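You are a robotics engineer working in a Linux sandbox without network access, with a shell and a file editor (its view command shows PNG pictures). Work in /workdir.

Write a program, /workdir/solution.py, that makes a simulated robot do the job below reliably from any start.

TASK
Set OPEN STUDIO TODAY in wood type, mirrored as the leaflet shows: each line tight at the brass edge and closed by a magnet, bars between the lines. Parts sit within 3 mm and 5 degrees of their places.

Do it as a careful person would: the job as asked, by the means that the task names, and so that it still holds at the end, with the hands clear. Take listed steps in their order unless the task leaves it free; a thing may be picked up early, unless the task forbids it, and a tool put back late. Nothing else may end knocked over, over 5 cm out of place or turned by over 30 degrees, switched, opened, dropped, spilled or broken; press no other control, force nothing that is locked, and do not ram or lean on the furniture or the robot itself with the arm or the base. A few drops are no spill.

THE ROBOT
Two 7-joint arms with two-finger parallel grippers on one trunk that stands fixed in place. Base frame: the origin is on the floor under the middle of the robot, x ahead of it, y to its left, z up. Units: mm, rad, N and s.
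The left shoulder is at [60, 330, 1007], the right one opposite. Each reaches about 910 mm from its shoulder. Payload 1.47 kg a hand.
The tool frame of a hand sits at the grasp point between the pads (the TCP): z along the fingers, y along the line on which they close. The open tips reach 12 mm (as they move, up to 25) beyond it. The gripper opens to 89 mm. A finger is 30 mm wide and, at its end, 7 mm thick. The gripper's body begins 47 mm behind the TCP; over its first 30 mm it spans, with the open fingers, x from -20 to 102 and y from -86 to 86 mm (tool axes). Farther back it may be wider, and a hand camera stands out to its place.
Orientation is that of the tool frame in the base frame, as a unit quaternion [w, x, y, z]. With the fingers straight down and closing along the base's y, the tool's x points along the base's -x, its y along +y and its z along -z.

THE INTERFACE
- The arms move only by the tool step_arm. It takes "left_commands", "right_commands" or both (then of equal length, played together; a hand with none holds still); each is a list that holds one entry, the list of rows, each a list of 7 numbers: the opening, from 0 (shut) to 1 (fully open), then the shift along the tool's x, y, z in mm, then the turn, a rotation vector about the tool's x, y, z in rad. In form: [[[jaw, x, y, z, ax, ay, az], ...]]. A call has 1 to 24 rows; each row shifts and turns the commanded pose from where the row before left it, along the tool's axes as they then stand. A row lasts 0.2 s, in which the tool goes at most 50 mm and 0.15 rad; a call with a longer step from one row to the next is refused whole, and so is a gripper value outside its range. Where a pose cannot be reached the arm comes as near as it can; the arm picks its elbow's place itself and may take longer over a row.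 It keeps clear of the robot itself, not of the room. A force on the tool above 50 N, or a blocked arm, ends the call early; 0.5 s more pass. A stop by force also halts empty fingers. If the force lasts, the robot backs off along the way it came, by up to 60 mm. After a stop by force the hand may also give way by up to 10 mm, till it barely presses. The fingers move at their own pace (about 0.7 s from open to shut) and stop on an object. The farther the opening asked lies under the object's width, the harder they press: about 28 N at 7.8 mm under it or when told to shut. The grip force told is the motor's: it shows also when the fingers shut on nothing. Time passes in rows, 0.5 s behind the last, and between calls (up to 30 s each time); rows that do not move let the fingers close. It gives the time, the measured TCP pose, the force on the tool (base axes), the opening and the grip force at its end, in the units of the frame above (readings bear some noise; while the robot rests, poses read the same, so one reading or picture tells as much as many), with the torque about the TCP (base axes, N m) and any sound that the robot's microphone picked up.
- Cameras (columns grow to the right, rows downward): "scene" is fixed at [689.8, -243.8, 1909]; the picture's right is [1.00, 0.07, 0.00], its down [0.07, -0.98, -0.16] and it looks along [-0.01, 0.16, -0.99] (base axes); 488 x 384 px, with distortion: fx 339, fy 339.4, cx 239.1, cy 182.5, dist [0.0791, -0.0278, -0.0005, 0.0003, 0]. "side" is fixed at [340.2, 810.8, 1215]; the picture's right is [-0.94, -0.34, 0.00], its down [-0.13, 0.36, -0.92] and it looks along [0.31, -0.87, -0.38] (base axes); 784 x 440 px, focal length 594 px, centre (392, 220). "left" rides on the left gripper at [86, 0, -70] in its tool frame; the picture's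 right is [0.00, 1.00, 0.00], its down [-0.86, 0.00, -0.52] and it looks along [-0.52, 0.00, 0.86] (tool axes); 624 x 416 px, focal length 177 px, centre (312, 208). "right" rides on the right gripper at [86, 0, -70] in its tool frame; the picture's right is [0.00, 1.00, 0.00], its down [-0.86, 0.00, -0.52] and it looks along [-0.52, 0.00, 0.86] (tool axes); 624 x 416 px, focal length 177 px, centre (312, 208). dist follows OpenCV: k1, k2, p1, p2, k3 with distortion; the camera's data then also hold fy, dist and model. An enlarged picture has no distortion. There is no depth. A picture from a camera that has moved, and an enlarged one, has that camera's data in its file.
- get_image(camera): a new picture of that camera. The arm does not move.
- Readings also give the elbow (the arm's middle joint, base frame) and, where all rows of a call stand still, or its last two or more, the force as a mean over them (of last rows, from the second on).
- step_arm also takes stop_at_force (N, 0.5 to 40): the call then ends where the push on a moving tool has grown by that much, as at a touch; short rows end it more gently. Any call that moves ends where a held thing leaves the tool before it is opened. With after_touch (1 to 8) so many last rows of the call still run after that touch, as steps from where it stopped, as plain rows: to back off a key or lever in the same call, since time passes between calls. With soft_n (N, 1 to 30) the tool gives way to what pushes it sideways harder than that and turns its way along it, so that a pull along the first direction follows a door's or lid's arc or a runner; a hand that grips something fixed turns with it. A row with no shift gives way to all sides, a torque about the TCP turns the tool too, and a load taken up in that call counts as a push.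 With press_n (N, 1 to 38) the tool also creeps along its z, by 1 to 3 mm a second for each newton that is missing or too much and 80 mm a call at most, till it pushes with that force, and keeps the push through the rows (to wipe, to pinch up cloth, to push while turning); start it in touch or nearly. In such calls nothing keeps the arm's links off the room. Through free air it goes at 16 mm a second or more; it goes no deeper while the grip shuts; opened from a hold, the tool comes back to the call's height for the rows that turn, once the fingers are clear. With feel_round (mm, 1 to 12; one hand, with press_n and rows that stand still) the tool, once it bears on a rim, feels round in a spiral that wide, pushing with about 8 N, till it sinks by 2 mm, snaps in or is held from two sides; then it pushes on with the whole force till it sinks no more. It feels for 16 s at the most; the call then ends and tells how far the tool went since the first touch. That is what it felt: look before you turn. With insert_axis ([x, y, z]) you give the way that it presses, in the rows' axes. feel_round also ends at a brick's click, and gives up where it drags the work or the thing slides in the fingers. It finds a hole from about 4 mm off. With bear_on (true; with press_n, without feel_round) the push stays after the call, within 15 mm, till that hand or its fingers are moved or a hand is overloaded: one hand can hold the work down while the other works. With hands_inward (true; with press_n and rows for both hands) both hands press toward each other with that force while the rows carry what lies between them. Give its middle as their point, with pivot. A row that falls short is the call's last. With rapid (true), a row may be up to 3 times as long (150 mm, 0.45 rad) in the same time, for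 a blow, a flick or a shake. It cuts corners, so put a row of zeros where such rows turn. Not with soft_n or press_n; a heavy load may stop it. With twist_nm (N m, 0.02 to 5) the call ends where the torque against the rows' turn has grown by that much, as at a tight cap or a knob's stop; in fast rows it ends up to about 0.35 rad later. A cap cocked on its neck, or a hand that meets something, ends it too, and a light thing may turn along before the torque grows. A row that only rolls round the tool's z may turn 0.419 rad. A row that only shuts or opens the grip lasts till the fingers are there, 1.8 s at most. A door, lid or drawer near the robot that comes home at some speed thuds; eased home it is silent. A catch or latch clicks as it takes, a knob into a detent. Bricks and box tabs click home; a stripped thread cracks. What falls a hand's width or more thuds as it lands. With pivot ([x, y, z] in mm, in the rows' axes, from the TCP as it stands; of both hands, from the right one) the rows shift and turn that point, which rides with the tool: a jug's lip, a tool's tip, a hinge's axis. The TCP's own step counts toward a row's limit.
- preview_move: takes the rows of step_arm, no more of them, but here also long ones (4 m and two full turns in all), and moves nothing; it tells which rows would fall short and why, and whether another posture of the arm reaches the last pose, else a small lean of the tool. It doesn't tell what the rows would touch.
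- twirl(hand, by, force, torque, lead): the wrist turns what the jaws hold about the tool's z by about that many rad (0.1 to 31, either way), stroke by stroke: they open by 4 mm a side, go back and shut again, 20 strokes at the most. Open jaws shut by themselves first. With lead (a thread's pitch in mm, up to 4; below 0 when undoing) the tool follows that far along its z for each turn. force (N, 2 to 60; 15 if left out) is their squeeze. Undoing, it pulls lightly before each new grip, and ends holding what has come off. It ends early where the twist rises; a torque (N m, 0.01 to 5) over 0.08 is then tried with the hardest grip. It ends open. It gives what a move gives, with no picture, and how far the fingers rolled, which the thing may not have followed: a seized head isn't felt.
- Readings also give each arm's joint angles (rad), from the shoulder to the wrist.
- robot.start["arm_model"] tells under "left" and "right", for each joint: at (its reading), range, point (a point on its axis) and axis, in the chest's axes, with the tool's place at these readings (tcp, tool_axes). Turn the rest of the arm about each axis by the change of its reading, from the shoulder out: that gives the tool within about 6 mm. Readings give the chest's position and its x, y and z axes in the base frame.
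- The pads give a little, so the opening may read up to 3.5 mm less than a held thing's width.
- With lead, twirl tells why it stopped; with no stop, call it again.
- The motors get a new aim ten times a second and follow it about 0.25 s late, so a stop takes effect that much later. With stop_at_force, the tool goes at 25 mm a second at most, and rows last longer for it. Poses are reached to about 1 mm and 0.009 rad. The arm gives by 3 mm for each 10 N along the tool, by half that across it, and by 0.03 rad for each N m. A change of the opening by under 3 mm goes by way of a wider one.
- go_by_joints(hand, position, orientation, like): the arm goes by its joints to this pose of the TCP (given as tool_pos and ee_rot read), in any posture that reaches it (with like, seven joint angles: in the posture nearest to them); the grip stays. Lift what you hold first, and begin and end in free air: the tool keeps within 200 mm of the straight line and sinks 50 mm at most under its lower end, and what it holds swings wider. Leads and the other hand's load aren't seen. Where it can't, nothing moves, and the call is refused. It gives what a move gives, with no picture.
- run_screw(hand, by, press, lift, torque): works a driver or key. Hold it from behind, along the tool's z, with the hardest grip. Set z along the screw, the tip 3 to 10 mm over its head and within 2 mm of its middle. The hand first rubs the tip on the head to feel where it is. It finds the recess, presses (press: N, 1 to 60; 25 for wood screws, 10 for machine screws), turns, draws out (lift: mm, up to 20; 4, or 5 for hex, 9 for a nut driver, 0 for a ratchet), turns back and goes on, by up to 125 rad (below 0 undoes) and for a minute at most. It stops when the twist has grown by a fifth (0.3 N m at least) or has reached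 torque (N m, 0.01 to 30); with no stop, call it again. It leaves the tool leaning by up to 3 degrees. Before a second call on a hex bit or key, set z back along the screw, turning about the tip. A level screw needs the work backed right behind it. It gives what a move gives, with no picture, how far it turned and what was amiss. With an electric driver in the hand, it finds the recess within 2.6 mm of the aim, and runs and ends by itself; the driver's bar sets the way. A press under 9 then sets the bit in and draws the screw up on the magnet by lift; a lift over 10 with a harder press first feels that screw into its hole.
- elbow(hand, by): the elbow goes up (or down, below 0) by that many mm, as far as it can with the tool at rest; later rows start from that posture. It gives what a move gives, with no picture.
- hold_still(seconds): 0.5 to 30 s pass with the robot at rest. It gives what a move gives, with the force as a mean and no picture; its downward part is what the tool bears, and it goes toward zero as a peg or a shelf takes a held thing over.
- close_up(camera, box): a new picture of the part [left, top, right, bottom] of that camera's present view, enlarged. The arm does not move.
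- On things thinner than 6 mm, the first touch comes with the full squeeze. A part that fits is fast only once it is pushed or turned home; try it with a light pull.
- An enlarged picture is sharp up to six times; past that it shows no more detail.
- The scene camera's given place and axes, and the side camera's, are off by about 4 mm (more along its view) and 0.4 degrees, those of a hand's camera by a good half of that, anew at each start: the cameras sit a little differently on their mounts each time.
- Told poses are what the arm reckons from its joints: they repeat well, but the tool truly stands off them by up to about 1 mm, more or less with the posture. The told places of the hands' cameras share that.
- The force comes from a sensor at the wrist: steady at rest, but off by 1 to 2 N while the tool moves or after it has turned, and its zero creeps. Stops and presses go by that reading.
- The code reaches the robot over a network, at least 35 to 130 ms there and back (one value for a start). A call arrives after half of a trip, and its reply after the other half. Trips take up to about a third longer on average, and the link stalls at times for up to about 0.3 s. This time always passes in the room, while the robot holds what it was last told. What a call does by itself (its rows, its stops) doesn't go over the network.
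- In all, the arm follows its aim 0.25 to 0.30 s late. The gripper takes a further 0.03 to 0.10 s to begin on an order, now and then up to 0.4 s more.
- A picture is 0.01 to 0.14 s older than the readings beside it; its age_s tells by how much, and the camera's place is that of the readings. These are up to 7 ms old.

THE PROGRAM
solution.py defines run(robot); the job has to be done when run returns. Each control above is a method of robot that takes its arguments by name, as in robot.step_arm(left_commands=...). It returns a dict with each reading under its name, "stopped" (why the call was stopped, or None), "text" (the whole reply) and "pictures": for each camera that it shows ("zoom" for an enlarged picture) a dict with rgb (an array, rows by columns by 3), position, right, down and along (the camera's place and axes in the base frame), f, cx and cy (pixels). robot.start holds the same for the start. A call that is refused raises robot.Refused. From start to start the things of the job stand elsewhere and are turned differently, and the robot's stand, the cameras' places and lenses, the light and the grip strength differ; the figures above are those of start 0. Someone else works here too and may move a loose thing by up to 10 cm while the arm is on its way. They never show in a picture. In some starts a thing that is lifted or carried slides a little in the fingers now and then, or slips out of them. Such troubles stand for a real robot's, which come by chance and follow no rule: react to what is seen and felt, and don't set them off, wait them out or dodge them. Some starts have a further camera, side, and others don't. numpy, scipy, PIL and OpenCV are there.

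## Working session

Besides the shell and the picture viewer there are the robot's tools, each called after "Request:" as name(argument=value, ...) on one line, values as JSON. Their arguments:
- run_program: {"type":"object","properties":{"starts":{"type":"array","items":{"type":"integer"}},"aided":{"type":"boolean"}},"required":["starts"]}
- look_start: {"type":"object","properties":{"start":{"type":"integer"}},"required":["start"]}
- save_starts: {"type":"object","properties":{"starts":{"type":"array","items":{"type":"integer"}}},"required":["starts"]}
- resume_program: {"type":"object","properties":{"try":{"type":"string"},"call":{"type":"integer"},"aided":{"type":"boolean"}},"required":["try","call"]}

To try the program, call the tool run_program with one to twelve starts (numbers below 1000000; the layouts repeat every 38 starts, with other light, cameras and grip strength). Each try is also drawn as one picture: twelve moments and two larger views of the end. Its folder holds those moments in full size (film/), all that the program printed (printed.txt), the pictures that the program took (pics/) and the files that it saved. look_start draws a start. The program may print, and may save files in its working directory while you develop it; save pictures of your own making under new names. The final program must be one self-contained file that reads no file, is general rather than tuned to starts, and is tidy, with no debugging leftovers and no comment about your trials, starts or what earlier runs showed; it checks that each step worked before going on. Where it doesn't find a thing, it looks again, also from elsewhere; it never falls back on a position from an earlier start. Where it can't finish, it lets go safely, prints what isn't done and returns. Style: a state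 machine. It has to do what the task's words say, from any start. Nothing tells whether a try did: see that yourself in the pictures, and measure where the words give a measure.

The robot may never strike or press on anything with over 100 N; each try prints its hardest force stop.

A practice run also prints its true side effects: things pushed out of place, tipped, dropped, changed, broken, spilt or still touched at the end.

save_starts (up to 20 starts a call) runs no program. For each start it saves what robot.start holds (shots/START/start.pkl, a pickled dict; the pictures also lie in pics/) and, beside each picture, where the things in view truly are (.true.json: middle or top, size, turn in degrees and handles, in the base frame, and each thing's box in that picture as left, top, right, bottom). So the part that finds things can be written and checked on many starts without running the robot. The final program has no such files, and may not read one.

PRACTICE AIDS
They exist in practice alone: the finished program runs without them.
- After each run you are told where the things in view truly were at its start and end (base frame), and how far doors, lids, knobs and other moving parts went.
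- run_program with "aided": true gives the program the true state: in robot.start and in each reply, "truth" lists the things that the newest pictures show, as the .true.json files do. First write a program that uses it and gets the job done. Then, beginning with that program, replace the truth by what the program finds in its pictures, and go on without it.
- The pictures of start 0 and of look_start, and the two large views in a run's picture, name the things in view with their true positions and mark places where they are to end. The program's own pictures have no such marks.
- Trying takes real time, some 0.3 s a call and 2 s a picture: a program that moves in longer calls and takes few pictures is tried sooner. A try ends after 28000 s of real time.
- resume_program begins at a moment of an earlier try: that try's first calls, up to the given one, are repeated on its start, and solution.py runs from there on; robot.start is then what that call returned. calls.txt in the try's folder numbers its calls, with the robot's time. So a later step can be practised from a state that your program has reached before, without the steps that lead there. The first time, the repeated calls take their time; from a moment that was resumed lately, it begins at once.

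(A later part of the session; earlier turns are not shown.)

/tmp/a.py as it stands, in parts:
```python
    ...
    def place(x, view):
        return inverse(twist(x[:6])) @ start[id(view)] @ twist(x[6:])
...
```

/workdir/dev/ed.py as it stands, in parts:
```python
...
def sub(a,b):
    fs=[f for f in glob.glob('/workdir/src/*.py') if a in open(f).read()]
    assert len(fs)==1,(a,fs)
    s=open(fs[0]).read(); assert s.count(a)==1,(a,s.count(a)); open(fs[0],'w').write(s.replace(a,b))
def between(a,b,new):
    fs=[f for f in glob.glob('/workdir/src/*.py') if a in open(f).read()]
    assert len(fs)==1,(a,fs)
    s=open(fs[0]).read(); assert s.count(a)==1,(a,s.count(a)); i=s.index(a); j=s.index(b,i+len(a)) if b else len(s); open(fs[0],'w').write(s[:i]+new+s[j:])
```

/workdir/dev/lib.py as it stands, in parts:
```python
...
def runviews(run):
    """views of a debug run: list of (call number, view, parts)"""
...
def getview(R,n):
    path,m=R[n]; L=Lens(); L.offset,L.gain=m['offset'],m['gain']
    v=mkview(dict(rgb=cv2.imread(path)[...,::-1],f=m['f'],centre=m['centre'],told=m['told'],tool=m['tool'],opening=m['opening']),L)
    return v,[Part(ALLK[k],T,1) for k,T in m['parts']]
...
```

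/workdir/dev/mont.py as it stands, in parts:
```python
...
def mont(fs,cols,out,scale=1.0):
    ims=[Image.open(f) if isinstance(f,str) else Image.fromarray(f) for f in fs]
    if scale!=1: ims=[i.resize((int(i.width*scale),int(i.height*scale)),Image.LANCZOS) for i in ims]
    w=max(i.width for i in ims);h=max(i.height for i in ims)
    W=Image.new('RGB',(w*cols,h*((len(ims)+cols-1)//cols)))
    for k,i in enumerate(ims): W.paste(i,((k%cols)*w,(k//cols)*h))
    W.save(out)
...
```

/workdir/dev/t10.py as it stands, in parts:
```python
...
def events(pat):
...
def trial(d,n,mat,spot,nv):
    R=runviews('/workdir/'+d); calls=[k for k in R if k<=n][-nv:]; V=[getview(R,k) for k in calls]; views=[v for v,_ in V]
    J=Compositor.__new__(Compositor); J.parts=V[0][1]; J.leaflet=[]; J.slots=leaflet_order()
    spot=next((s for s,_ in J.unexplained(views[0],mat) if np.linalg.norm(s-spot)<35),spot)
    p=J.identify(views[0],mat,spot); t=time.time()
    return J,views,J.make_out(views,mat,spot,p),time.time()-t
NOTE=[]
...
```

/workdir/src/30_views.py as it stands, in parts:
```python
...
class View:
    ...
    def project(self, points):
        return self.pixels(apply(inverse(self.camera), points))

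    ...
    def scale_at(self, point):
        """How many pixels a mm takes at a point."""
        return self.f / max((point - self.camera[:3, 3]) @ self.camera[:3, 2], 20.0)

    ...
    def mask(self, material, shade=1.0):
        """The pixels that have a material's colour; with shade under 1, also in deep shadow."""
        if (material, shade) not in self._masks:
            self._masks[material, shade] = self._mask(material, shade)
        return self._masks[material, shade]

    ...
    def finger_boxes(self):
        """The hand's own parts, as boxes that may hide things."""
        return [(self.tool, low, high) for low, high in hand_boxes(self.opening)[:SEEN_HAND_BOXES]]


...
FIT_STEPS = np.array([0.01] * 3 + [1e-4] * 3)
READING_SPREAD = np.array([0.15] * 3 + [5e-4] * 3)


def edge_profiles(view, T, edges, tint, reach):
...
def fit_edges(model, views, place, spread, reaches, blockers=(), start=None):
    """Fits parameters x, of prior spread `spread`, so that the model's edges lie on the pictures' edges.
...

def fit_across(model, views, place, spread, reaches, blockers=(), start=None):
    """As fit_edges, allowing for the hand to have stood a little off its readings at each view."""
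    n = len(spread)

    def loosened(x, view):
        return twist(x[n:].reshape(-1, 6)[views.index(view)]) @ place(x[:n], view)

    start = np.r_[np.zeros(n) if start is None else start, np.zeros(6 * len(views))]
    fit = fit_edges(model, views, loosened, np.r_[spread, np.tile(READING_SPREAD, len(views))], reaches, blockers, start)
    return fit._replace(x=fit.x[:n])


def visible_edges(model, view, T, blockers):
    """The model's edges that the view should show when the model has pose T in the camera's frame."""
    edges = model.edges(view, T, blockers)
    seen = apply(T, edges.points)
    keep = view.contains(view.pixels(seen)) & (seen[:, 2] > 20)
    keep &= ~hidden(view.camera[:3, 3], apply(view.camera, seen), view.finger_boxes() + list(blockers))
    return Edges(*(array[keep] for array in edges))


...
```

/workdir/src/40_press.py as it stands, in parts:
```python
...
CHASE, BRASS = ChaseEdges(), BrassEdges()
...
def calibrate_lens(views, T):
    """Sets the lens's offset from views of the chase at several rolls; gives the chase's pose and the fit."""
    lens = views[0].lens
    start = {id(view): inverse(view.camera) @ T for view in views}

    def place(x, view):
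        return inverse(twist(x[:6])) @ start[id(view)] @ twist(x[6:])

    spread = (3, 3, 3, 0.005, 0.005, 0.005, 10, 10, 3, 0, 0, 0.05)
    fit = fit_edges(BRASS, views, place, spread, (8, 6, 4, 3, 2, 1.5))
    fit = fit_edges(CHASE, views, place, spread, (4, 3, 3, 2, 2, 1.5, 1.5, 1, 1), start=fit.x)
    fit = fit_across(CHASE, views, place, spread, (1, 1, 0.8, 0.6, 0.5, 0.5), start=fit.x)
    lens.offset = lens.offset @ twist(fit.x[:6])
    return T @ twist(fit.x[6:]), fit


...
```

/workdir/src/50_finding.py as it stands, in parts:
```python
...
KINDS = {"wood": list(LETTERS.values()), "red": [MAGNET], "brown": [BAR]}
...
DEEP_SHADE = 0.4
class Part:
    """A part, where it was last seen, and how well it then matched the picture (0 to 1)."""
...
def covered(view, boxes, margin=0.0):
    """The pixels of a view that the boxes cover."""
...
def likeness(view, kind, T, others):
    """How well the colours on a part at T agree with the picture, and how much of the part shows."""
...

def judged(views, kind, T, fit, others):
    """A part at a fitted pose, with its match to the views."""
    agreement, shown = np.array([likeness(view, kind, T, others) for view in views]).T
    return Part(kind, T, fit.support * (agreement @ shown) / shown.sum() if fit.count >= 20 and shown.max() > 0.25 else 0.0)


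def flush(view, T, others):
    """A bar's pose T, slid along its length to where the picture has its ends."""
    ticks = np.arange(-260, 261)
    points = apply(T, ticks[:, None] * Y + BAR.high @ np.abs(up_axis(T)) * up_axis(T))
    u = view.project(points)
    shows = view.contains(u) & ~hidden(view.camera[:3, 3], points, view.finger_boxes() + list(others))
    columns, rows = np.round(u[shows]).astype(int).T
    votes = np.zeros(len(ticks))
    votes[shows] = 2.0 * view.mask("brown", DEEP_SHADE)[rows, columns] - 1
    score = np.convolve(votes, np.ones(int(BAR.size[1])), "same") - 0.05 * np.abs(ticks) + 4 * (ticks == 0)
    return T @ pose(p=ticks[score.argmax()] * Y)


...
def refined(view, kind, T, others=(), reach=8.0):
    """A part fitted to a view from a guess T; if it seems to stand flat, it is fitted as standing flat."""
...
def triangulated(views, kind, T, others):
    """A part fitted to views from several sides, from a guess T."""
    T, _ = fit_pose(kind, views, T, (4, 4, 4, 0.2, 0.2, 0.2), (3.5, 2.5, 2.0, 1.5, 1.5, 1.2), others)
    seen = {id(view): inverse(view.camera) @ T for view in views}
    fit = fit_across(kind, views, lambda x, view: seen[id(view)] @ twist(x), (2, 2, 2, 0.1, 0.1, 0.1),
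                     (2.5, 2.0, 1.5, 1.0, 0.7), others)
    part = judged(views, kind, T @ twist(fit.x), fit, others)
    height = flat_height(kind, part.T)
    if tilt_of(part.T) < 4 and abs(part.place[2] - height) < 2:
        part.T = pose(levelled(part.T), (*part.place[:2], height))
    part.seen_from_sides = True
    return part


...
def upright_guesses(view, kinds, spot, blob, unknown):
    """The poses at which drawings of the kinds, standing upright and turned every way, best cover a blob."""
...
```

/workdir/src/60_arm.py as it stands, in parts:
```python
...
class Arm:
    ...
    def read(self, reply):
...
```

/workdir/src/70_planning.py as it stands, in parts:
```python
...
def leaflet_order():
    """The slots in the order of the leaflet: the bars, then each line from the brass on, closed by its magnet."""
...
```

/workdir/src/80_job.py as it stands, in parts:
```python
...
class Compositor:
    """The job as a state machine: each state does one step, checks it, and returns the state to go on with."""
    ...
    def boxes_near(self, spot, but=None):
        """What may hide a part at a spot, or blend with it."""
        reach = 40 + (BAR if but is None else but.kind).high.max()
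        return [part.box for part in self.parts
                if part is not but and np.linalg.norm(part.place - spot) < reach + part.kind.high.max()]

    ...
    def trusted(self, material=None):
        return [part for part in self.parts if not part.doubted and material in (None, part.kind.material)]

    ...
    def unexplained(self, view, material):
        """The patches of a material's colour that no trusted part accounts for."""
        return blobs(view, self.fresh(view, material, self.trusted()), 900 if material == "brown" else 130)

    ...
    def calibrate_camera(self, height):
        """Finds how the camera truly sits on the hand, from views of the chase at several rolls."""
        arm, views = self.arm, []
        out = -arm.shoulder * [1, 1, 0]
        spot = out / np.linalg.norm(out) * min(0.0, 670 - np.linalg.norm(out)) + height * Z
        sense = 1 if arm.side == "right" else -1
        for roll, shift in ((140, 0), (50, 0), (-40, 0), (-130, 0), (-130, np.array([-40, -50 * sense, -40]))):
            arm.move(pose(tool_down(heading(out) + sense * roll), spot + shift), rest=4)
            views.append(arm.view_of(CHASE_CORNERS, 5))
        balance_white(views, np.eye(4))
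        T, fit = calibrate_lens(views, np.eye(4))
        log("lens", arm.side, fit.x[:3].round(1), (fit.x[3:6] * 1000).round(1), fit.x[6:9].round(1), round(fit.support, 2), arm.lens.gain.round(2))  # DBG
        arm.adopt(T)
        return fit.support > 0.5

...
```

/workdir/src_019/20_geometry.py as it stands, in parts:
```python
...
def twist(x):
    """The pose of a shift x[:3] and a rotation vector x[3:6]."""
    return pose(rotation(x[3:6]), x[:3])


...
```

```bash
cd /workdir; cat src/60_arm.py; sed -n '/^class Terrain/,$p' src/70_planning.py
```

```text
# --------------------------------------------------------------------------- the arms

def tip_reach(opening):
    """How far the finger tips reach beyond the TCP."""
    return float(np.interp(opening, *TIP_REACH))


SEEN_HAND_BOXES = 7


def hand_boxes(opening):
    """The hand as boxes (low corner, high corner) in the tool's frame; its camera sees the first few."""
    inner, tip = opening / 2, tip_reach(opening)
    sided = [((-PAD_HALF_WIDTH, inner, tip - 46), (PAD_HALF_WIDTH, inner + PAD_THICKNESS, tip)),
             ((-8, inner, tip - 50), (8, inner + 15, tip - 3)),
             ((-15, inner, -60), (15, max(inner + 32, 60), tip - 48))]
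    boxes = sided + [((lo[0], -hi[1], lo[2]), (hi[0], -lo[1], hi[2])) for lo, hi in sided]
    return boxes + [((-21, -62, -100), (21, 62, -46)), ((-15, -86, -90), (15, 86, -52)),
                    ((-38, -62, -150), (38, 62, -95)), ((20, -22, -110), (104, 22, -47)),
                    ((-48, -48, -290), (48, 48, -150))]


def tool_down(yaw, lean=0.0):
    """Fingers down and the camera toward `yaw`; a positive lean swings the tips toward the camera's side."""
    return turn(Z, yaw) @ turn(X, 180) @ turn(Y, lean)


class Arm:
    """One arm: its commanded pose, its newest readings and its camera, in the press's frame once that is known."""

    def __init__(self, robot, side):
        self.robot, self.side = robot, side
        self.base = np.eye(4)
        self.lens = Lens()
        self.jaw = 1.0
        self.read(robot.start)
        self.aim = self.tool

    def adopt(self, T):
        """Reckons all poses in the frame T from now on."""
        self.base, self.aim, self.tool = (inverse(T) @ old for old in (self.base, self.aim, self.tool))

    @property
    def shoulder(self):
        return apply(self.base, SHOULDERS[self.side])

    @property
    def rest_pose(self):
        outward = np.sign(SHOULDERS[self.side][1])
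        return self.base @ pose(tool_down(70 * outward), SHOULDERS[self.side] + [290, 170 * outward, 30])

    @property
    def resting(self):
        return distance(self.tool, self.rest_pose) < 40

    def read(self, reply):
        w, x, y, z = reply[self.side + "_ee_rot"]
        self.tool = self.base @ pose(Rotation.from_quat([x, y, z, w]).as_matrix(), reply[self.side + "_tool_pos"])
        self.force = self.base[:3, :3] @ reply[self.side + "_ft_force"]
        self.opening = float(reply[self.side + "_grip_width"])
        self.joints = reply[self.side + "_joint angles"]
        self.stopped, self.fell_short = reply["stopped"], "out of reach" in reply["text"]
        open("steps.txt", "a").write("%d %s %s %s %s %s | %s\n" % (CALLS[0], self.side, (inverse(self.base) @ self.tool)[:3, 3].round(1), self.joints, self.force.round(1), self.opening, " / ".join(l for l in reply["text"].splitlines() if not l.startswith(("left_", "right_", "chest", "time")))))  # DBG

    def slack(self, T):
        """How much farther (mm) the arm could stretch at the tool pose T."""
        v = T[:3, 3] - WRIST_BACK * T[:3, 2] - self.shoulder
        axial = v @ T[:3, 2]
        return ARM_SPAN - np.hypot(np.sqrt(max(v @ v - axial ** 2, 0)) - WRIST_ASIDE, axial)

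    def strain(self, T):
        """How awkward the tool pose T is for the arm: 0 if it is easy, infinite if it is out of reach."""
        wrist = apply(inverse(self.base), T[:3, 3] - WRIST_BACK * T[:3, 2])
        spare = np.array([self.slack(T) - 6, np.hypot(*(wrist - SHOULDERS[self.side])[:2]) - 195,
                          wrist[0] - 170, 166 - abs(self.roll(T))])
        across = max(0.0, -wrist[1] * np.sign(SHOULDERS[self.side][1])) / max(wrist[0], 1.0)
        return np.inf if spare.min() < 0 else np.maximum(1 - spare / 25, 0).sum() + 4 * across ** 2

    def roll(self, T):
        """The camera's side against the way out from the shoulder; the wrist's stops lie near 180."""
        return wrapped(self._split(T)[1] - self._bearing(T))

    def _bearing(self, T):
        return heading(T[:3, 3] - WRIST_BACK * T[:3, 2] - self.shoulder)

    @staticmethod
    def _split(T):
        """The tool's orientation as a swing (a level rotation vector) after a yaw with the fingers down."""
        axis = np.cross(-Z, T[:3, 2])
        sine = np.linalg.norm(axis)
        swing = axis * (np.arctan2(sine, -T[2, 2]) / sine if sine > 1e-9 else 1.0)
        return swing, heading(rotation(-swing) @ T[:3, 0])

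    def path(self, A, B, step, turn_step=0.125):
        """Poses from A to B on a straight line, rolling the way that avoids the wrist's stops."""
        (swing_a, yaw_a), (swing_b, yaw_b) = self._split(A), self._split(B)
        change = wrapped(yaw_b - yaw_a)
        if abs(change) > 12:
            roll_a = self.roll(A) if degrees_between(A, self.aim) > 1 else self._wrist_roll()
            wanted = self.roll(B) - roll_a + wrapped(self._bearing(B) - self._bearing(A))
            change += 360 * round((wanted - change) / 360)
        angle = np.hypot(np.radians(change), np.linalg.norm(swing_b - swing_a))
        n = int(max(1, np.ceil(distance(A, B) / step), np.ceil(angle / turn_step)))
        return [pose(rotation(swing_a + t * (swing_b - swing_a)) @ tool_down(yaw_a + t * change),
                     A[:3, 3] + t * (B[:3, 3] - A[:3, 3])) for t in np.arange(1, n + 1) / n]

    def _wrist_roll(self):
        """The present roll, counted on past 180 where the last joint has gone that way."""
        roll = self.roll(self.aim)
        by_joint = np.degrees(self.joints[6]) * (1 if self.side == "left" else -1)
        return roll + 360 * round((by_joint - roll) / 360)

    def _commands(self, poses):
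        steps = [inverse(a) @ b for a, b in zip(poses, poses[1:])]
        rows = [[self.jaw, *step[:3, 3].tolist(), *rotation_vector(step[:3, :3]).tolist()] for step in steps]
        return {self.side + "_commands": [rows]}

    def can_follow(self, *stops):
        """Whether the arm, as it stands, would get through all the stops."""
        poses = [self.aim]
        for stop in stops:
            if differ(poses[-1], stop):
                poses += self.path(poses[-1], stop, 500, 0.9)
        try:
            text = self.robot.preview_move(**self._commands(poses[:25]))["text"] if poses[1:] else ""
        except self.robot.Refused:
            log("  preview refused")  # DBG
            return False
        log("  preview", text[:230], self.joints) if "fall short" in text else 0  # DBG
        return "fall short" not in text

    def play(self, poses, **guard):
        """Runs through the poses; False if the arm was stopped or fell short."""
        for i in range(0, len(poses), 24):
            chunk = [self.aim] + poses[i:i + 24]
            self.read(self.robot.step_arm(**self._commands(chunk), **guard))
            self.aim = chunk[-1]
            if self.stopped or self.fell_short or distance(self.aim, self.tool) > 25:
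                log("  halt:", self.stopped, (self.tool - self.aim)[:3, 3].round(1), round(degrees_between(self.aim, self.tool), 1), self.joints, round(self.slack(self.aim)), round(self.roll(self.aim))) if "stop_at_force" not in guard or "as was asked" not in str(self.stopped) else 0  # DBG
                self.aim = self._stopping_place(chunk)
                return False
        return True

    def _stopping_place(self, chunk):
        """The commanded pose after a stop: on the rows' line, as far along as the tool got."""
        best = self.tool
        if self.stopped and "line" in self.stopped:
            gap = np.inf
            for a, b in zip(chunk, chunk[1:]):
                way = b[:3, 3] - a[:3, 3]
                t = np.clip((self.tool[:3, 3] - a[:3, 3]) @ way / max(way @ way, 1e-9), 0, 1)
                swing = rotation(t * rotation_vector(a[:3, :3].T @ b[:3, :3]))
                place = pose(a[:3, :3] @ swing, a[:3, 3] + t * way)
                if distance(place, self.tool) < gap:
                    best, gap = place, distance(place, self.tool)
        return best

    def move(self, *stops, step=40.0, rest=2, trim=0.8, **guard):
        """Goes through the stops in turn, with a row's pause between them, then rests for some rows."""
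        poses, here = [], self.aim
        for stop in stops:
            if differ(here, stop):
                poses += self.path(here, stop, step) + [stop]
                here = stop
        arrived = self.play(poses[:-1] + [here] * rest, **guard)
        if arrived and rest:
            self.trim(trim)
        return arrived

    def trim(self, share):
        """Takes a share of the gap to the free-standing tool as an error of the reckoned aim; later moves make up for it."""
        if np.linalg.norm(self.force) < 3:
            gap = inverse(self.aim) @ self.tool
            self.aim = self.aim @ pose(rotation(0.7 * share * rotation_vector(gap[:3, :3])), share * gap[:3, 3])

    def swing_to_rest(self, posture):
        """Goes to the rest pose by the joints, into the posture nearest to the given one; False if that is refused."""
        rest = inverse(self.base) @ self.rest_pose
        x, y, z, w = Rotation.from_matrix(rest[:3, :3]).as_quat().tolist()
        try:
            self.read(self.robot.go_by_joints(hand=self.side, position=rest[:3, 3].tolist(), orientation=[w, x, y, z],
                                              like=list(posture)))
        except self.robot.Refused:
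            log("  swing refused", self.side, self.joints)  # DBG
            return False
        self.aim = self.tool
        log("  swung", self.side, self.joints)  # DBG
        return self.resting

    def feel(self, T, force, step=2.0):
        """Creeps toward T; True if something was touched on the way."""
        return not self.move(T, step=step, rest=0, stop_at_force=force)

    def open_on_the_way(self, opening):
        self.jaw = float(np.clip(opening / FULL_OPENING, 0, 1))

    def set_opening(self, opening):
        self.open_on_the_way(opening)
        self.play([self.aim] * 3)

    def wide_view(self):
        return View(self.robot.get_image(camera=self.side)["pictures"][self.side], self)

    def scene_view(self):
        """A close-up of the middle of the scene camera's picture."""
        size = np.array(self.robot.start["pictures"]["scene"]["rgb"].shape[1::-1])
        box = [round(v) for v in (*(0.2 * size), *(0.8 * size))]
        return View(self.robot.close_up(camera="scene", box=box)["pictures"]["zoom"], self)

    def view_of(self, points, margin=10.0):
        """A close-up that shows the points, with a margin in mm round them."""
        seen = apply(inverse(self.tool @ CAMERA_IN_TOOL @ self.lens.offset), np.atleast_2d(points))
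        depth = np.maximum(seen[:, 2:], 20.0)
        u, border = seen[:, :2] / depth * self.f + self.size / 2, margin * self.f / depth
        low, high = np.maximum((u - border).min(0), 0), np.minimum((u + border).max(0), self.size)
        half = self.size / 2 * np.clip(((high - low) / self.size).max(), 1 / 6, 1)
        middle = np.clip((low + high) / 2, half, self.size - half)
        box = [int(round(v)) for v in (*(middle - half), *(middle + half))]
        return View(self.robot.close_up(camera=self.side, box=box)["pictures"]["zoom"], self)

    @property
    def f(self):
        return self.robot.start["pictures"][self.side]["f"]

    @property
    def size(self):
        return np.array(self.robot.start["pictures"][self.side]["rgb"].shape[1::-1], float)
class Terrain:
    """How high things stand on and round the press, in cells of 1 mm."""

    CORNER, SHAPE = np.array([-260, -700]), np.array([760, 1400])

    def __init__(self, boxes):
        heights = np.full(self.SHAPE, DESK_Z, np.float32)
        bed = (np.eye(4), (-BED_HALF[0], -BED_HALF[1], DESK_Z), (*BED_HALF, BED_Z))
        floor = (np.eye(4), (-CHASE_OUTER[0], -CHASE_OUTER[1], BED_Z), (*CHASE_OUTER, 0))
        solids = [apply(T, corners(low, high)) for T, low, high in [bed, floor] + chase_boxes() + boxes]
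        for points in sorted(solids, key=lambda points: points[:, 2].max()):
            cells = np.round(points[:, :2] - self.CORNER).astype(np.int32)[:, ::-1].copy()
            cv2.fillConvexPoly(heights, cv2.convexHull(cells), float(points[:, 2].max()))
        self.widened = {0: heights}

    def heights(self, points, margin):
        """The height of the tallest thing within a margin of each point."""
        if margin not in self.widened:
            disc = cv2.getStructuringElement(cv2.MORPH_ELLIPSE, (2 * margin + 1,) * 2)
            self.widened[margin] = cv2.dilate(self.widened[0], disc)
        i, j = np.clip(np.round(points[:, :2] - self.CORNER), 0, self.SHAPE - 1).astype(int).T
        return self.widened[margin][i, j]

    def headroom(self, points, margin):
        """How far the points stay above all that lies within a margin of them."""
        return float((points[:, 2] - self.heights(points, margin)).min())

    def admits(self, T, opening, margin, headroom=0.7):
        return self.headroom(apply(T, hand_points(round(opening))), margin) >= headroom

    def free_spots(self, count):
        """Spots on the bed with room round them, the roomiest and nearest to the chase first."""
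        room = cv2.distanceTransform(np.uint8(self.widened[0] <= BED_Z), cv2.DIST_L2, 5)
        grid = np.array(list(product(range(-80, 81, 10), range(-320, 321, 10))))
        room = room[tuple((grid - self.CORNER).T)]
        spots = []
        for k in np.argsort(np.abs(grid) @ [0.01, 0.03] - np.minimum(room, 46)):
            if room[k] > 30 and all(np.linalg.norm(grid[k] - spot) > 55 for spot in spots):
                spots.append(grid[k])
        return spots[:count]


class Grip:
    """The tool's pose in the frame of a held part. A skewed grip comes at an angle, and turns the part as it shuts."""

    def __init__(self, tool, width, cost=0.0, skew=0.0, span=None):
        self.tool, self.width, self.cost, self.skew = tool, width, cost, turn(Z, skew)
        self.span = width if span is None else span

    def at(self, T):
        """The tool's pose for taking a part that rests at T."""
        return pose(self.skew @ T[:3, :3], T[:3, 3]) @ self.tool


Transfer = namedtuple("Transfer", "cost arm grip gap goal")
PAD = np.array(list(product(np.linspace(-PAD_HALF_WIDTH, PAD_HALF_WIDTH, 21), [0], np.linspace(-30, 0, 21))))
GAPS = ((7.0, 3, 0.0), (4.0, 2, 1.0), (2.5, 1, 3.0))
RELEASE_GAP = 2.5
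BACK_OFF = pose(p=(0, 0, -25))


def grip_on(kind, up, closing, lean, height, lead=None, next_up=None):
    """The tool's pose in the frame of a part that is held across `closing`, the tips `height` over its base.

    The fingers stay behind the face `lead`, which is to meet a neighbour, and clear of the ground
    when the part is put down with next_up on top.
    """
    side = np.cross(closing, -up)
    R = np.c_[side, closing, -up] @ turn(Y, lean)
    pad = PAD @ R.T
    tip = up * (height - kind.high @ np.abs(up) - (pad @ up).min())
    level = (pad + tip) @ up - kind.body_high @ np.abs(up)
    tip = tip - side * (pad[level < 0] @ side).mean()
    if lead is not None:
        tip = tip - lead * max(0.0, ((pad + tip)[level < 7] @ lead).max() + 2.0 - kind.high @ np.abs(lead))
    if next_up is not None:
        base = (corners(kind.low, kind.high) @ next_up).min()
        tip = tip + side / (side @ next_up) * max(0.0, base + 2.5 - ((pad + tip) @ next_up).min())
    width = float(kind.size @ np.abs(closing))
    return pose(R, tip - R[:, 2] * tip_reach(width - 2)), width


def grips(kind, start, goal):
    """The grips with which a part could be taken from the pose start to the pose goal, the best first."""
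    leads = {tuple(-np.round(T[1, :3])) for T in (start, goal) if channel_of(kind, T) is not None}
    up, next_up = up_axis(start), goal[2, :3]
    if len(leads) > 1:
        return []
    if up @ next_up < 0.9:
        return tipping_grips(kind, tuple(up), tuple(next_up.round(3)))
    return line_grips(kind, *leads) if leads else free_grips(kind, tuple(up), not in_chase(goal[:3, 3]))


def closings(kind, *normals):
    """The part's axes, square to all the normals, across which the fingers reach."""
    return [axis for axis in np.vstack([np.eye(3), -np.eye(3)])
            if np.abs(np.array(normals) @ axis).max() < 0.1 and kind.size @ np.abs(axis) < 60]


def by_cost(grips):
    return sorted(grips, key=lambda grip: grip.cost)


@lru_cache(None)
def line_grips(kind, lead):
    """Grips that keep the fingers over the bars, and behind the face that meets the neighbour in the line."""
    top = kind.body_high[2] + kind.high[2]
    return by_cost(Grip(*grip_on(kind, Z, closing, lean, top - depth, np.array(lead)), cost + (lean / 15) ** 2)
                   for closing in closings(kind, Z, lead) for lean in range(-30, 31, 5)
                   for depth, cost in ((9.0, 0.0), (6.8, 1.0)))


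@lru_cache(None)
def free_grips(kind, up, may_skew):
    """Grips at any height and lean, for a part that stays on the face that it rests on."""
    up, found = np.array(up), []
    top = (kind.body_high + kind.high) @ np.abs(up)
    for closing, lean, (share, cost) in product(closings(kind, up), range(-50, 51, 10), ((0.25, 0), (0.6, 1), (0.75, 3))):
        tool, width = grip_on(kind, up, closing, lean, share * top)
        for skew in (0, 18, -18, 32, -32) if may_skew else (0,):
            span = kind.size @ np.abs(turn(up, skew) @ closing)
            if span < 60:
                found.append(Grip(tool, width, cost + (lean / 25) ** 2 + abs(skew) ** 0.5, skew, span))
    return by_cost(found)


@lru_cache(None)
def tipping_grips(kind, up, next_up):
    """Leaning grips with which a part can be put down on its next face."""
    up, next_up = np.array(up), np.array(next_up)
    return by_cost(Grip(*grip_on(kind, up, closing, lean * np.sign(np.cross(closing, up) @ next_up), 2.5, next_up=next_up),
                        abs(lean - 40) / 10)
                   for closing in closings(kind, up, next_up) for lean in (20, 25, 30, 50, 55, 60))


def any_grips(kind, start):
    """Grips from above on a part that lies anyhow, down to a nip on one corner; the more pad on it, the better."""
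    found = []
    places = np.array(list(product(range(-21, 22, 3), [0], np.arange(-20, 13, 2.5))))
    for closing, angle in product(closings(kind, 0 * Z), range(0, 360, 15)):
        side = turn(closing, angle) @ np.roll(np.abs(closing), 1)
        R, width = np.c_[side, closing, np.cross(side, closing)], float(kind.size @ np.abs(closing))
        lean = np.degrees(np.arccos(np.clip(-start[2, :3] @ R[:, 2], -1, 1)))
        if lean < 50:
            pads = (places[:, None] + PAD) @ R.T
            shares = np.all((pads > kind.body_low + 0.5) & (pads < kind.body_high - 0.5), -1).mean(1)
            found += [Grip(pose(R, R @ (place - tip_reach(width - 2) * Z)), width, 0.6 / share + (lean / 30) ** 2)
                      for place, share in zip(places, shares) if share > 0.045]
    return by_cost(found)


def dragging_grips(kind, start):
    """Poses of the shut fingers on top of a part that rests at the pose start."""
    top = apply(start, kind.high * up_axis(start))
    for lean, yaw, shift in product((0, 20, 40), range(0, 360, 30), (0 * X, 5 * X, -5 * X, 5 * Y, -5 * Y)):
        R = tool_down(heading(start[:3, np.abs(start[2, :3]).argmin()]) + yaw, lean)
        contact = R @ (-PAD_HALF_WIDTH * np.sign(lean), 0, tip_reach(0))
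        yield Grip(inverse(start) @ pose(R, top + shift - contact), 0.0, lean / 10 + np.abs(shift).sum() / 5)


class Planner:
    """Finds the easiest way to take one part somewhere, directly or by way of a free spot on the bed."""

    def __init__(self, arms, terrain, beside_lines, setbacks):
        self.arms, self.terrain, self.beside_lines, self.setbacks = arms, terrain, beside_lines, setbacks
        self._picks = {}

    def pick(self, kind, start, grip):
        """The widest gap between the fingers and the part that there is room for, and what it costs each arm."""
        tool = grip.at(start)
        key = tool.round(2).tobytes()
        if key not in self._picks:
            strains = [max(arm.strain(T) for T in (tool, shifted(tool @ BACK_OFF, 30 * Z)))
                       + self.setbacks.cost(arm, tool) for arm in self.arms]
            terrain, gaps = ((self.terrain, GAPS) if channel_of(kind, start) is None
                             else (self.beside_lines, ((RELEASE_GAP, 0, 0.0),)))
            fitting = ((gap, cost + np.array(strains)) for gap, margin, cost in gaps if min(strains) < np.inf
                       and all(terrain.admits(T, grip.span + 2 * gap, margin) for T in (tool, tool @ BACK_OFF))
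                       and terrain.admits(tool, grip.width, margin))
            self._picks[key] = next(fitting, (0.0, np.full(len(self.arms), np.inf)))
        return self._picks[key]

    def can_release(self, kind, goal, grip):
        tool, opening = goal @ grip.tool, grip.width + 2 * RELEASE_GAP
        if in_chase(goal[:3, 3]):
            return self.beside_lines.admits(shifted(tool, 3 * Z), opening, 0)
        return self.terrain.admits(tool, opening + 3, 2) and self.terrain.headroom(apply(goal, kind.body.points), 4) > -1

    def direct(self, kind, start, goals, choice=None):
        """The cheapest single transfer from the start to one of the goals, or None; choice is a list of grips to use."""
        best = None
        for goal in goals:
            for grip in grips(kind, start, goal) if choice is None else choice:
                if best and grip.cost >= best.cost:
                    break
                gap, costs = self.pick(kind, start, grip)
                tool = goal @ grip.tool
                for arm, cost in zip(self.arms, costs + grip.cost):
                    if cost < (best.cost if best else np.inf):
                        cost += max(arm.strain(tool), arm.strain(shifted(tool, 45 * Z)))
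                        if cost < (best.cost if best else np.inf) and self.can_release(kind, goal, grip):
                            best = Transfer(cost, arm, grip, gap, goal)
        return best

    def resting_poses(self, kind, attitude):
        """Poses on the free spots of the bed, in every direction."""
        for spot, yaw in product(self.terrain.free_spots(5), range(0, 360, 30)):
            R = turn(Z, yaw) @ attitude
            yield pose(R, (*spot, BED_Z + kind.high @ np.abs(R[2])))

    def aside(self, kind, start, then=None):
        """The cheapest transfer to a free spot, with the cost then(pose) of going on from there counted in."""
        best = None
        for goal in self.resting_poses(kind, levelled_at_zero(start)):
            first = self.direct(kind, start, [goal])
            if first and (best is None or first.cost + DETOUR < best.cost):
                second = then(goal) if then else first._replace(cost=0.0)
                if second and (best is None or first.cost + DETOUR + second.cost < best.cost):
                    best = first._replace(cost=first.cost + DETOUR + second.cost)
        return best

    def to_slot(self, part, goals):
        """The next transfer on an upright part's way to its slot, or None."""
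        best = self.direct(part.kind, part.T, goals)
        if best and best.cost < DETOUR + 1:
            return best
        detour = self.aside(part.kind, part.T, lambda T: self.direct(part.kind, T, goals))
        return cheapest([best, detour])

    def tip_up(self, kind, start):
        """A transfer that turns a fallen part by a quarter toward upright; the last degrees it falls by itself."""
        up = up_axis(start)
        next_up = Z if up[2] == 0 else X
        top = np.cos(np.radians(10)) * next_up + np.sin(np.radians(10)) * up
        axis = np.cross(up, next_up)
        return self.direct(kind, start, self.resting_poses(kind, np.array([axis, np.cross(top, axis), top])))

    def to_upright(self, part):
        """The next transfer on a fallen part's way to standing upright, or None."""
        return self.tip_up(part.kind, part.T) or self.aside(part.kind, part.T, lambda T: self.tip_up(part.kind, T))

    def extract(self, part):
        """A transfer to a free spot with any grip that there is room for, ending upright if it can; or None."""
        kind, start = part.kind, part.T
        choice = list(islice((grip for grip in any_grips(kind, start) if self.pick(kind, start, grip)[0]), 60))
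        upright, alike = (self.direct(kind, start, self.resting_poses(kind, attitude), choice)
                          for attitude in (np.eye(3), levelled_at_zero(start)))
        return cheapest([upright, alike and alike._replace(cost=alike.cost + 2.0)])

    def drag(self, part):
        """A way to slide a part that the fingers cannot get round to where they can, or None."""
        kind, plans = part.kind, []
        for length, way in product((15, 30, 60), (turn(Z, yaw) @ X for yaw in range(0, 360, 45))):
            track = [shifted(part.T, step * way) for step in range(5, length + 1, 5)]
            if all(self.terrain.headroom(apply(T, kind.body.points), 0) > -3 for T in track) and any(
                    self.pick(kind, track[-1], grip)[0] for grip in free_grips(kind, tuple(up_axis(part.T)), False)):
                for grip in dragging_grips(kind, part.T):
                    (gap, first), (_, last) = (self.pick(kind, T, grip) for T in (part.T, track[-1]))
                    plans += [Transfer(grip.cost + cost + length / 10, arm, grip, gap, track[-1])
                              for arm, cost in zip(self.arms, first + last) if cost < np.inf]
        return cheapest(plans)


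DETOUR = 4.0


def levelled_at_zero(T):
    """The orientation in which a part rests on the same face as at T, squared to the press."""
    up = up_axis(T)
    ahead = np.roll(np.abs(up), 1)
    return np.array([ahead, np.cross(up, ahead), up])


def cheapest(transfers):
    return min(filter(None, transfers), key=lambda transfer: transfer.cost, default=None)


class Setbacks:
    """The tool poses at which something went wrong; they and their like are chosen less readily."""

    def __init__(self):
        self.poses = []

    def add(self, arm, tool):
        self.poses.append((arm, tool))

    def cost(self, arm, tool):
        return 3.0 * sum(other is arm and distance(T, tool) < 25 and degrees_between(T, tool) < 25
                         for other, T in self.poses)


SIGHT = np.array([-0.2, 0.0, 0.98])


def lookouts(arm, terrain, spot, reach, leans=(0, 15, 30, 45, -15), rolls=(0, 45, -45, 90, -90, 135, -135)):
    """Tool poses from which the hand's camera has a spot in clear view, at the given reach."""
    for lean, roll in product(leans, rolls):
        R = tool_down(heading(spot - arm.shoulder) + roll, lean)
        T = pose(R, spot - R @ (CAMERA_IN_TOOL[:3, 3] + reach * SIGHT))
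        if arm.strain(T) < 4 and terrain.admits(T, FULL_OPENING, 10, 15):
            yield T
```

```bash
cd /workdir; cp -r src src_021; cat dev/ed.py; cat > /tmp/e.py <<'E'
exec(open('dev/ed.py').read())
sub('''READING_SPREAD = np.array([0.15] * 3 + [5e-4] * 3)
''','''READING_SPREAD = np.array([0.15] * 3 + [5e-4] * 3)
POSTURE_SPREAD = 4.5 * READING_SPREAD
''')
between('def fit_across(','def visible_edges(','''def fit_across(model, views, place, spread, slack, reaches, blockers=(), start=None):
    """As fit_edges, allowing for the hand to have stood off its readings by about `slack` at each view.

    The fit's parameters come in rows of six: those of `spread`, then a correction for each view.
    """
    n = len(spread)

    def loosened(x, view):
        return twist(x[n:].reshape(-1, 6)[views.index(view)]) @ place(x[:n], view)

    start = np.r_[np.zeros(n) if start is None else start, np.zeros(6 * len(views))]
    fit = fit_edges(model, views, loosened, np.r_[spread, np.tile(slack, len(views))], reaches, blockers, start)
    return fit._replace(x=fit.x.reshape(-1, 6))


''')
sub('''    spread = (3, 3, 3, 0.005, 0.005, 0.005, 10, 10, 3, 0, 0, 0.05)
    fit = fit_edges(BRASS, views, place, spread, (8, 6, 4, 3, 2, 1.5))
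    fit = fit_edges(CHASE, views, place, spread, (4, 3, 3, 2, 2, 1.5, 1.5, 1, 1), start=fit.x)
    fit = fit_across(CHASE, views, place, spread, (1, 1, 0.8, 0.6, 0.5, 0.5), start=fit.x)
    lens.offset = lens.offset @ twist(fit.x[:6])
    return T @ twist(fit.x[6:]), fit
''','''    level, tilted = ((3, 3, 3, 0.005, 0.005, 0.005, 10, 10, 3, tilt, tilt, 0.05) for tilt in (0, 0.004))
    fit = fit_edges(BRASS, views, place, level, (8, 6, 4, 3, 2, 1.5))
    fit = fit_edges(CHASE, views, place, tilted, (4, 3, 3, 2, 2, 1.5, 1.5, 1, 1), start=fit.x)
    fit = fit_across(CHASE, views, place, tilted, READING_SPREAD, (1, 1, 0.8, 0.6, 0.5, 0.5), start=fit.x)
    lens.offset = lens.offset @ twist(fit.x[0])
    return T @ twist(fit.x[1] * [1, 1, 1, 0, 0, 1]), fit
''')
sub('''fit.x[:3].round(1), (fit.x[3:6] * 1000).round(1), fit.x[6:9].round(1),''','''fit.x[0, :3].round(1), (fit.x[0, 3:] * 1000).round(1), fit.x[1, :3].round(1), (fit.x[1, 3:] * 1000).round(1),''')
between('def judged(','def flush(','''def judged(views, kind, T, fit, others, poses=None):
    """A part at a fitted pose, with its match to the views; `poses` tells where each of them has it."""
    agreement, shown = np.array([likeness(view, kind, seen, others) for view, seen in zip(views, poses or [T])]).T
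    enough = fit.count >= 20 and shown.max() > 0.25
    return Part(kind, T, fit.support * (agreement @ shown) / shown.sum() if enough else 0.0)


''')
sub('''(2, 2, 2, 0.1, 0.1, 0.1),
                     (2.5, 2.0, 1.5, 1.0, 0.7), others)
    part = judged(views, kind, T @ twist(fit.x), fit, others)
''','''(2, 2, 2, 0.1, 0.1, 0.1),
                     POSTURE_SPREAD, (2.5, 2.0, 1.5, 1.0, 0.7), others)
    poses = [view.camera @ twist(x) @ seen[id(view)] @ twist(fit.x[0]) for view, x in zip(views, fit.x[1:])]
    part = judged(views, kind, T @ twist(fit.x[0]), fit, others, poses)
''')
E
python /tmp/e.py; grep -n "judged(" src/*.py | cut -c1-140; sed -n 1,85p src/20_geometry.py | grep -n "def twist" -A5
cat > /tmp/b.py <<'E'
exec(open('dev/t10.py').read().split("if __name__")[0])
ev=events('021*'); idx=[int(i) for i in sys.argv[1].split(',')]
for i in idx:
    d,n,mat,spot,nv,line=ev[i]; out=[]
    J,views,p,t=trial(d,n,mat,spot,nv)
    out.append(' '.join('%d'%(100*m) for m in sorted(NOTE[0])[::-1][:6])+(' %s %s %s'%(p.kind.name[:3],p.place.round(1),p.T[2,:3].round(2)) if p else ''))
    print(i,n,' | '.join(out),flush=True)
E
(python /tmp/b.py 19,20,21,30,32,33,40,43,44,45,0,1,2,3 > /tmp/o1 &  python /tmp/b.py 54,58,62,75,76,80,82,88,103,28,39,4,5,6,7 > /tmp/o2; wait); cat /tmp/o1 /tmp/o2 | sed 's/  */ /g'
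```

```text
import glob
def sub(a,b):
    fs=[f for f in glob.glob('/workdir/src/*.py') if a in open(f).read()]
    assert len(fs)==1,(a,fs)
    s=open(fs[0]).read(); assert s.count(a)==1,(a,s.count(a)); open(fs[0],'w').write(s.replace(a,b))
def between(a,b,new):
    fs=[f for f in glob.glob('/workdir/src/*.py') if a in open(f).read()]
    assert len(fs)==1,(a,fs)
    s=open(fs[0]).read(); assert s.count(a)==1,(a,s.count(a)); i=s.index(a); j=s.index(b,i+len(a)) if b else len(s); open(fs[0],'w').write(s[:i]+new+s[j:])
src/50_finding.py:115:def judged(views, kind, T, fit, others, poses=None):
src/50_finding.py:142:    return judged([view], kind, moved(fit.x), fit, others)
src/50_finding.py:157:    best = judged([view], kind, T, fit, others)
src/50_finding.py:186:    part = judged(views, kind, T @ twist(fit.x[0]), fit, others, poses)
src/50_finding.py:203:    firm, swung = (judged([view], kind, *fit_pose(kind, [view], T, spread, (5, 3.5, 2.5, 1.5, 1, 0.7, 0.5), others), o
34:def twist(x):
35-    """The pose of a shift x[:3] and a rotation vector x[3:6]."""
36-    return pose(rotation(x[3:6]), x[:3])
37-
38-
39-def shifted(T, shift):
19 178 88 88 88 54 54 54 O [ 66.5 -69.2 17.2] [-0. -0.46 0.89]
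20 345 81 81 80 80 42 42 mag [70.2 31.1 19.4] [-0.87 -0.47 -0.13]
21 418 91 90 90 90 89 44 mag [58.1 67.2 15.3] [0.81 0. 0.58]
30 865 73 55 54 54 46 30 mag [ 68.6 134.8 8. ] [-1. 0. -0.]
32 1024 97 96 96 96 52 51 mag [ 68.1 132.1 8. ] [1. 0. 0.]
33 1037 79 73 69 69 67 62 I [-5. 20. 9.5] [ 0.94 -0.34 0.05]
40 1214 75 74 74 73 73 67 I [-7.3 20. 15.6] [ 0.86 -0.33 -0.38]
43 1297 60 26 23 22 22 22
44 1309 62 26 25 25 25 25 P [ 58.7 -53.8 11.5] [0. 0. 1.]
45 1322 79 54 20 20 18 18 N [59.5 -8.2 11.5] [-0. -0. 1.]
0 411 87 87 87 87 49 48 U [-48.5 -79.1 17.1] [ 0.03 0.46 -0.89]
1 449 98 98 98 44 43 39 U [ -2.1 -158.9 7.5] [-0. -0. -1.]
2 492 90 90 84 56 56 56 U [ -2.1 158.7 9.5] [1. 0. 0.]
3 603 97 97 97 79 77 77 I [ 23.3 -11.8 34.3] [0.38 0.62 0.68]
54 1627 80 80 79 77 47 47 I [-10.7 31.9 10.7] [-0.92 0.4 -0.01]
58 1746 70 56 55 53 53 49 I [-12.1 31.4 8.6] [-0.92 0.4 -0.03]
62 1870 93 93 90 61 60 51 T [ -70.5 -159.8 16. ] [ 0. 1. -0.]
75 2363 91 75 75 75 74 71 Y [-51.9 22.9 17.1] [-0.9 0.43 -0.03]
76 2382 100 100 100 57 57 57 I [-58.1 159.5 2.5] [-1. 0. 0.]
80 2546 53 52 50 50 50 49
82 2608 79 79 79 78 38 36 mag [-49.6 49.8 18.3] [-0.01 0.43 0.9 ]
88 490 82 82 82 53 52 43 I [15.9 43.2 15.3] [ 0.86 0.51 -0.03]
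103 878 81 81 50 50 48 48 Y [-51.9 60.8 18.9] [ 0.93 0.35 -0.11]
28 803 54 45 39 26 13 11
39 1200 5 4 3 3 2 2
4 688 88 88 88 69 69 69 O [-0.3 63.3 15. ] [0.6 0.01 0.8 ]
5 97 97 91 82 64 63 62 D [ 26.8 385.3 0.5] [-1. 0. 0.]
6 242 90 90 90 32 32 31 P [ 69.1 -15.5 17.1] [ 0.14 0.45 -0.88]
7 308 93 92 91 91 81 81 P [ -1.7 159.9 7.5] [-1. -0. -0.]
```

```bash
cd /workdir; python dev/t10.py '021*' 5,18,80 | cut -c1-200; awk '$1<=100' runs/021_start18/log.txt | grep -v lens | cut -c1-130 | tail -22; grep " A at\| found A" runs/021_start23/log.txt | head -3 | cut -c1-150; grep " D at" runs/021_start18/log.txt | cut -c1-150
```

```text
0 021_start18 97 und D at (27, 385) 0.96 z 0.5 yaw 85 [-1. 0. 0.] 4 [np.float64(0.9 => ('D', 0.97, [26.8, 385.3, 0.5], [-1.0, 0.0, 0.0]) 2.9 97 82 57 62 51 64 4 91 2 63 51
1 021_start23 100 othing wood [ 57. -458. 6.] 4 [np.float64(0.21), np.float64(0.07), => None 3.0 21 7 3 21 21 8 14 2 7 1 14 8
2 021_start23 2546  nothing wood [-59. 161. 6.] 4 [np.float64(0.44), np.float64(0.35) => None 3.2 50 48 47 53 50 49 47 5 52 5 48 50
55  149   found T at (72, 203) 1.0 z 7.5 yaw -90 [-0. -0.  1.] 1 
56  151   found Y at (18, 221) 1.0 z 7.5 yaw 96 [0. 0. 1.] 1 
57  152   found E at (-72, 203) 1.0 z 7.5 yaw -90 [-0. -0.  1.] 1 
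61  160   found O at (20, 427) 1.0 z -0.5 yaw 11 [-0. -0.  1.] 1 
61  160   nothing wood [ 27. 384.   6.] 1 
62  163   found O at (-73, 406) 1.0 z -0.5 yaw 139 [-0. -0.  1.] 1 
63  165   found D at (-86, 257) 1.0 z 7.5 yaw 15 [0. 0. 1.] 1 
69  176   found bar at (-1, -147) 0.93 z 2.0 yaw -90 [-0. -0.  1.] 1 
70  177   found magnet at (90, -343) 0.98 z 7.0 yaw 30 [ 0. -0.  1.] 1 
71  178   found magnet at (-3, -333) 0.99 z 7.0 yaw 171 [-0. -0.  1.] 1 
72  181   found P at (160, -251) 1.0 z -0.5 yaw 16 [-0.  0.  1.] 1 
73  183   found T at (180, -68) 1.0 z -0.5 yaw -53 [-0.  0.  1.] 1 
74  187   found O at (56, -276) 1.0 z 7.5 yaw 155 [ 0. -0.  1.] 1 
75  190   found A at (30, -193) 0.94 z 7.5 yaw -49 [ 0. -0.  1.] 1 
76  193   found S at (-57, -237) 0.97 z 7.5 yaw 48 [ 0. -0.  1.] 1 
80  200   found U at (-2, -436) 0.99 z -0.5 yaw -87 [-0. -0.  1.] 1 
81  202   found I at (159, -361) 1.0 z -0.5 yaw 143 [0. 0. 1.] 1 
82  205   found N at (-90, -376) 0.99 z 4.0 yaw 122 [ 0.21 -0.12  0.97] 1 
87  215   nothing wood [ 28. 384.   6.] 1 
97  236   found D at (27, 385) 0.96 z 0.5 yaw 85 [-1.  0.  0.] 4 [np.float64(0.96), np.float64(0.8), np.float64(0.57), np.float64(
97  236 survey: ['A', 'D', 'D', 'E', 'I', 'N', 'O', 'O', 'O', 'P', 'S', 'T', 'T', 'U', 'Y', 'bar', 'bar', 'magnet', 'magnet', 'mag
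97  236 a bar <- bar at (-1, -147) right cost 0.0 gap 7.0 to [29.  0.  6.] lean 0 skew 0 w 18.0 [0. 0. 1.]
1510 2977   found A at (-30, -436) 0.88 z -0.5 yaw 131 [ 0. -0.  1.] 1 
1673 3308   found A at (-30, -436) 0.98 z -0.5 yaw 131 [-0. -0.  1.] 1 
1781 3520   found A at (-30, -436) 0.9 z -0.5 yaw 130 [ 0. -0.  1.] 1 
63  165   found D at (-86, 257) 1.0 z 7.5 yaw 15 [0. 0. 1.] 1 
97  236   found D at (27, 385) 0.96 z 0.5 yaw 85 [-1.  0.  0.] 4 [np.float64(0.96), np.float64(0.8), np.float64(0.57), np.float64(0.62), np.float64(0.
293  639   found D at (-87, 257) 0.95 z 7.5 yaw 15 [-0.  0.  1.] 1 
707 1412 the D of STUDIO <- D at (-87, 257) left cost 0.1 gap 7.0 to [ 0. -5. 12.] lean 0 skew 0 w 40.0 [0. 0. 1.]
1142 2219 the D of TODAY <- D at (27, 385) left cost 1.0 gap 7.0 to [  0. 160.   9.] lean 50 skew 0 w 40.0 [-0.2  0.   1. ]
1174 2277   found D at (1, 162) 0.94 z 30.1 yaw -89 [ 0.01 -0.    1.  ] 1 
1174 2277 the D of TODAY <- D at (1, 162) right cost 0.0 gap 7.0 to [-58. -29.  12.] lean 0 skew 0 w 40.0 [0. 0. 1.]
```

View /workdir/pics/a.png

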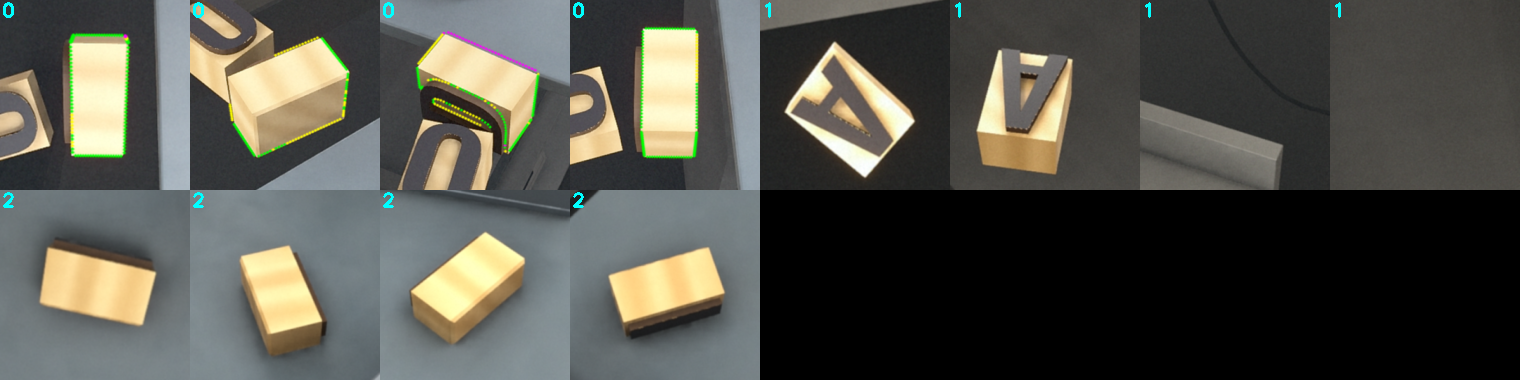

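```bash
cd /workdir; cat > /tmp/a.py <<'E'
exec(open('dev/t10.py').read().split("if __name__")[0])
R=runviews('/workdir/runs/021_start23'); ims=[]
for n in (79,90):
    v,parts=getview(R,n); J=Compositor.__new__(Compositor); J.parts=parts; J.leaflet=[]; J.slots=leaflet_order()
    spot=np.array([57,-458,6.]); 
    near_=next((b for b in J.unexplained(v,'wood') if np.linalg.norm(b[0]-spot)<35),None)
    unknown = covered(v, v.finger_boxes() + [part.box for part in J.trusted()], 0.5)
    for kind,T in upright_guesses(v,KINDS['wood'],*near_,unknown)[:4]:
        p=refined(v,kind,T,J.boxes_near(spot)); print(n,kind.name,round(p.match,2),p.place.round(1),np.round(likeness(v,kind,p.T,[]),2))
    u=v.project(spot); h=int(36*v.scale_at(spot))
    for im in (v.rgb.astype(np.uint8),np.uint8(np.dstack([v.mask('wood'),v.mask('wood',DEEP_SHADE),v.rgb.min(-1)>235])*255)):
        ims.append(cv2.resize(cv2.getRectSubPix(im,(2*h,2*h),(float(u[0]),float(u[1]))),(300,300)))
    c=v.rgb[v.rgb[...,0]>250]; print(np.percentile(c,[10,50,90],axis=0),v.lens.gain)
mont(ims,4,'pics/a.png')
E
python /tmp/a.py
```

```text
79 I 0.29 [  45.4 -454.4   -7.2] [0.76 1.  ]
79 I 0.12 [  56.3 -470.9    1. ] [0.54 1.  ]
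79 A 0.48 [  50.5 -454.5   -0.5] [0.51 1.  ]
79 T 0.14 [  51.7 -459.    -1.9] [0.47 1.  ]
[[251. 245. 197.]
 [252. 252. 229.]
 [254. 255. 248.]] [1.002 0.989 1.009]
90 T 0.27 [  53.7 -458.     3.1] [0.48 1.  ]
90 A 0.64 [  50.1 -454.9   -0.5] [0.64 1.  ]
90 I 0.45 [  52.2 -458.    -3.2] [0.84 1.  ]
90 T 0.15 [  59.1 -453.8    0.8] [0.5 1. ]
[[251. 241. 181.]
 [252. 254. 225.]
 [255. 255. 248.]] [1.002 0.989 1.009]
```

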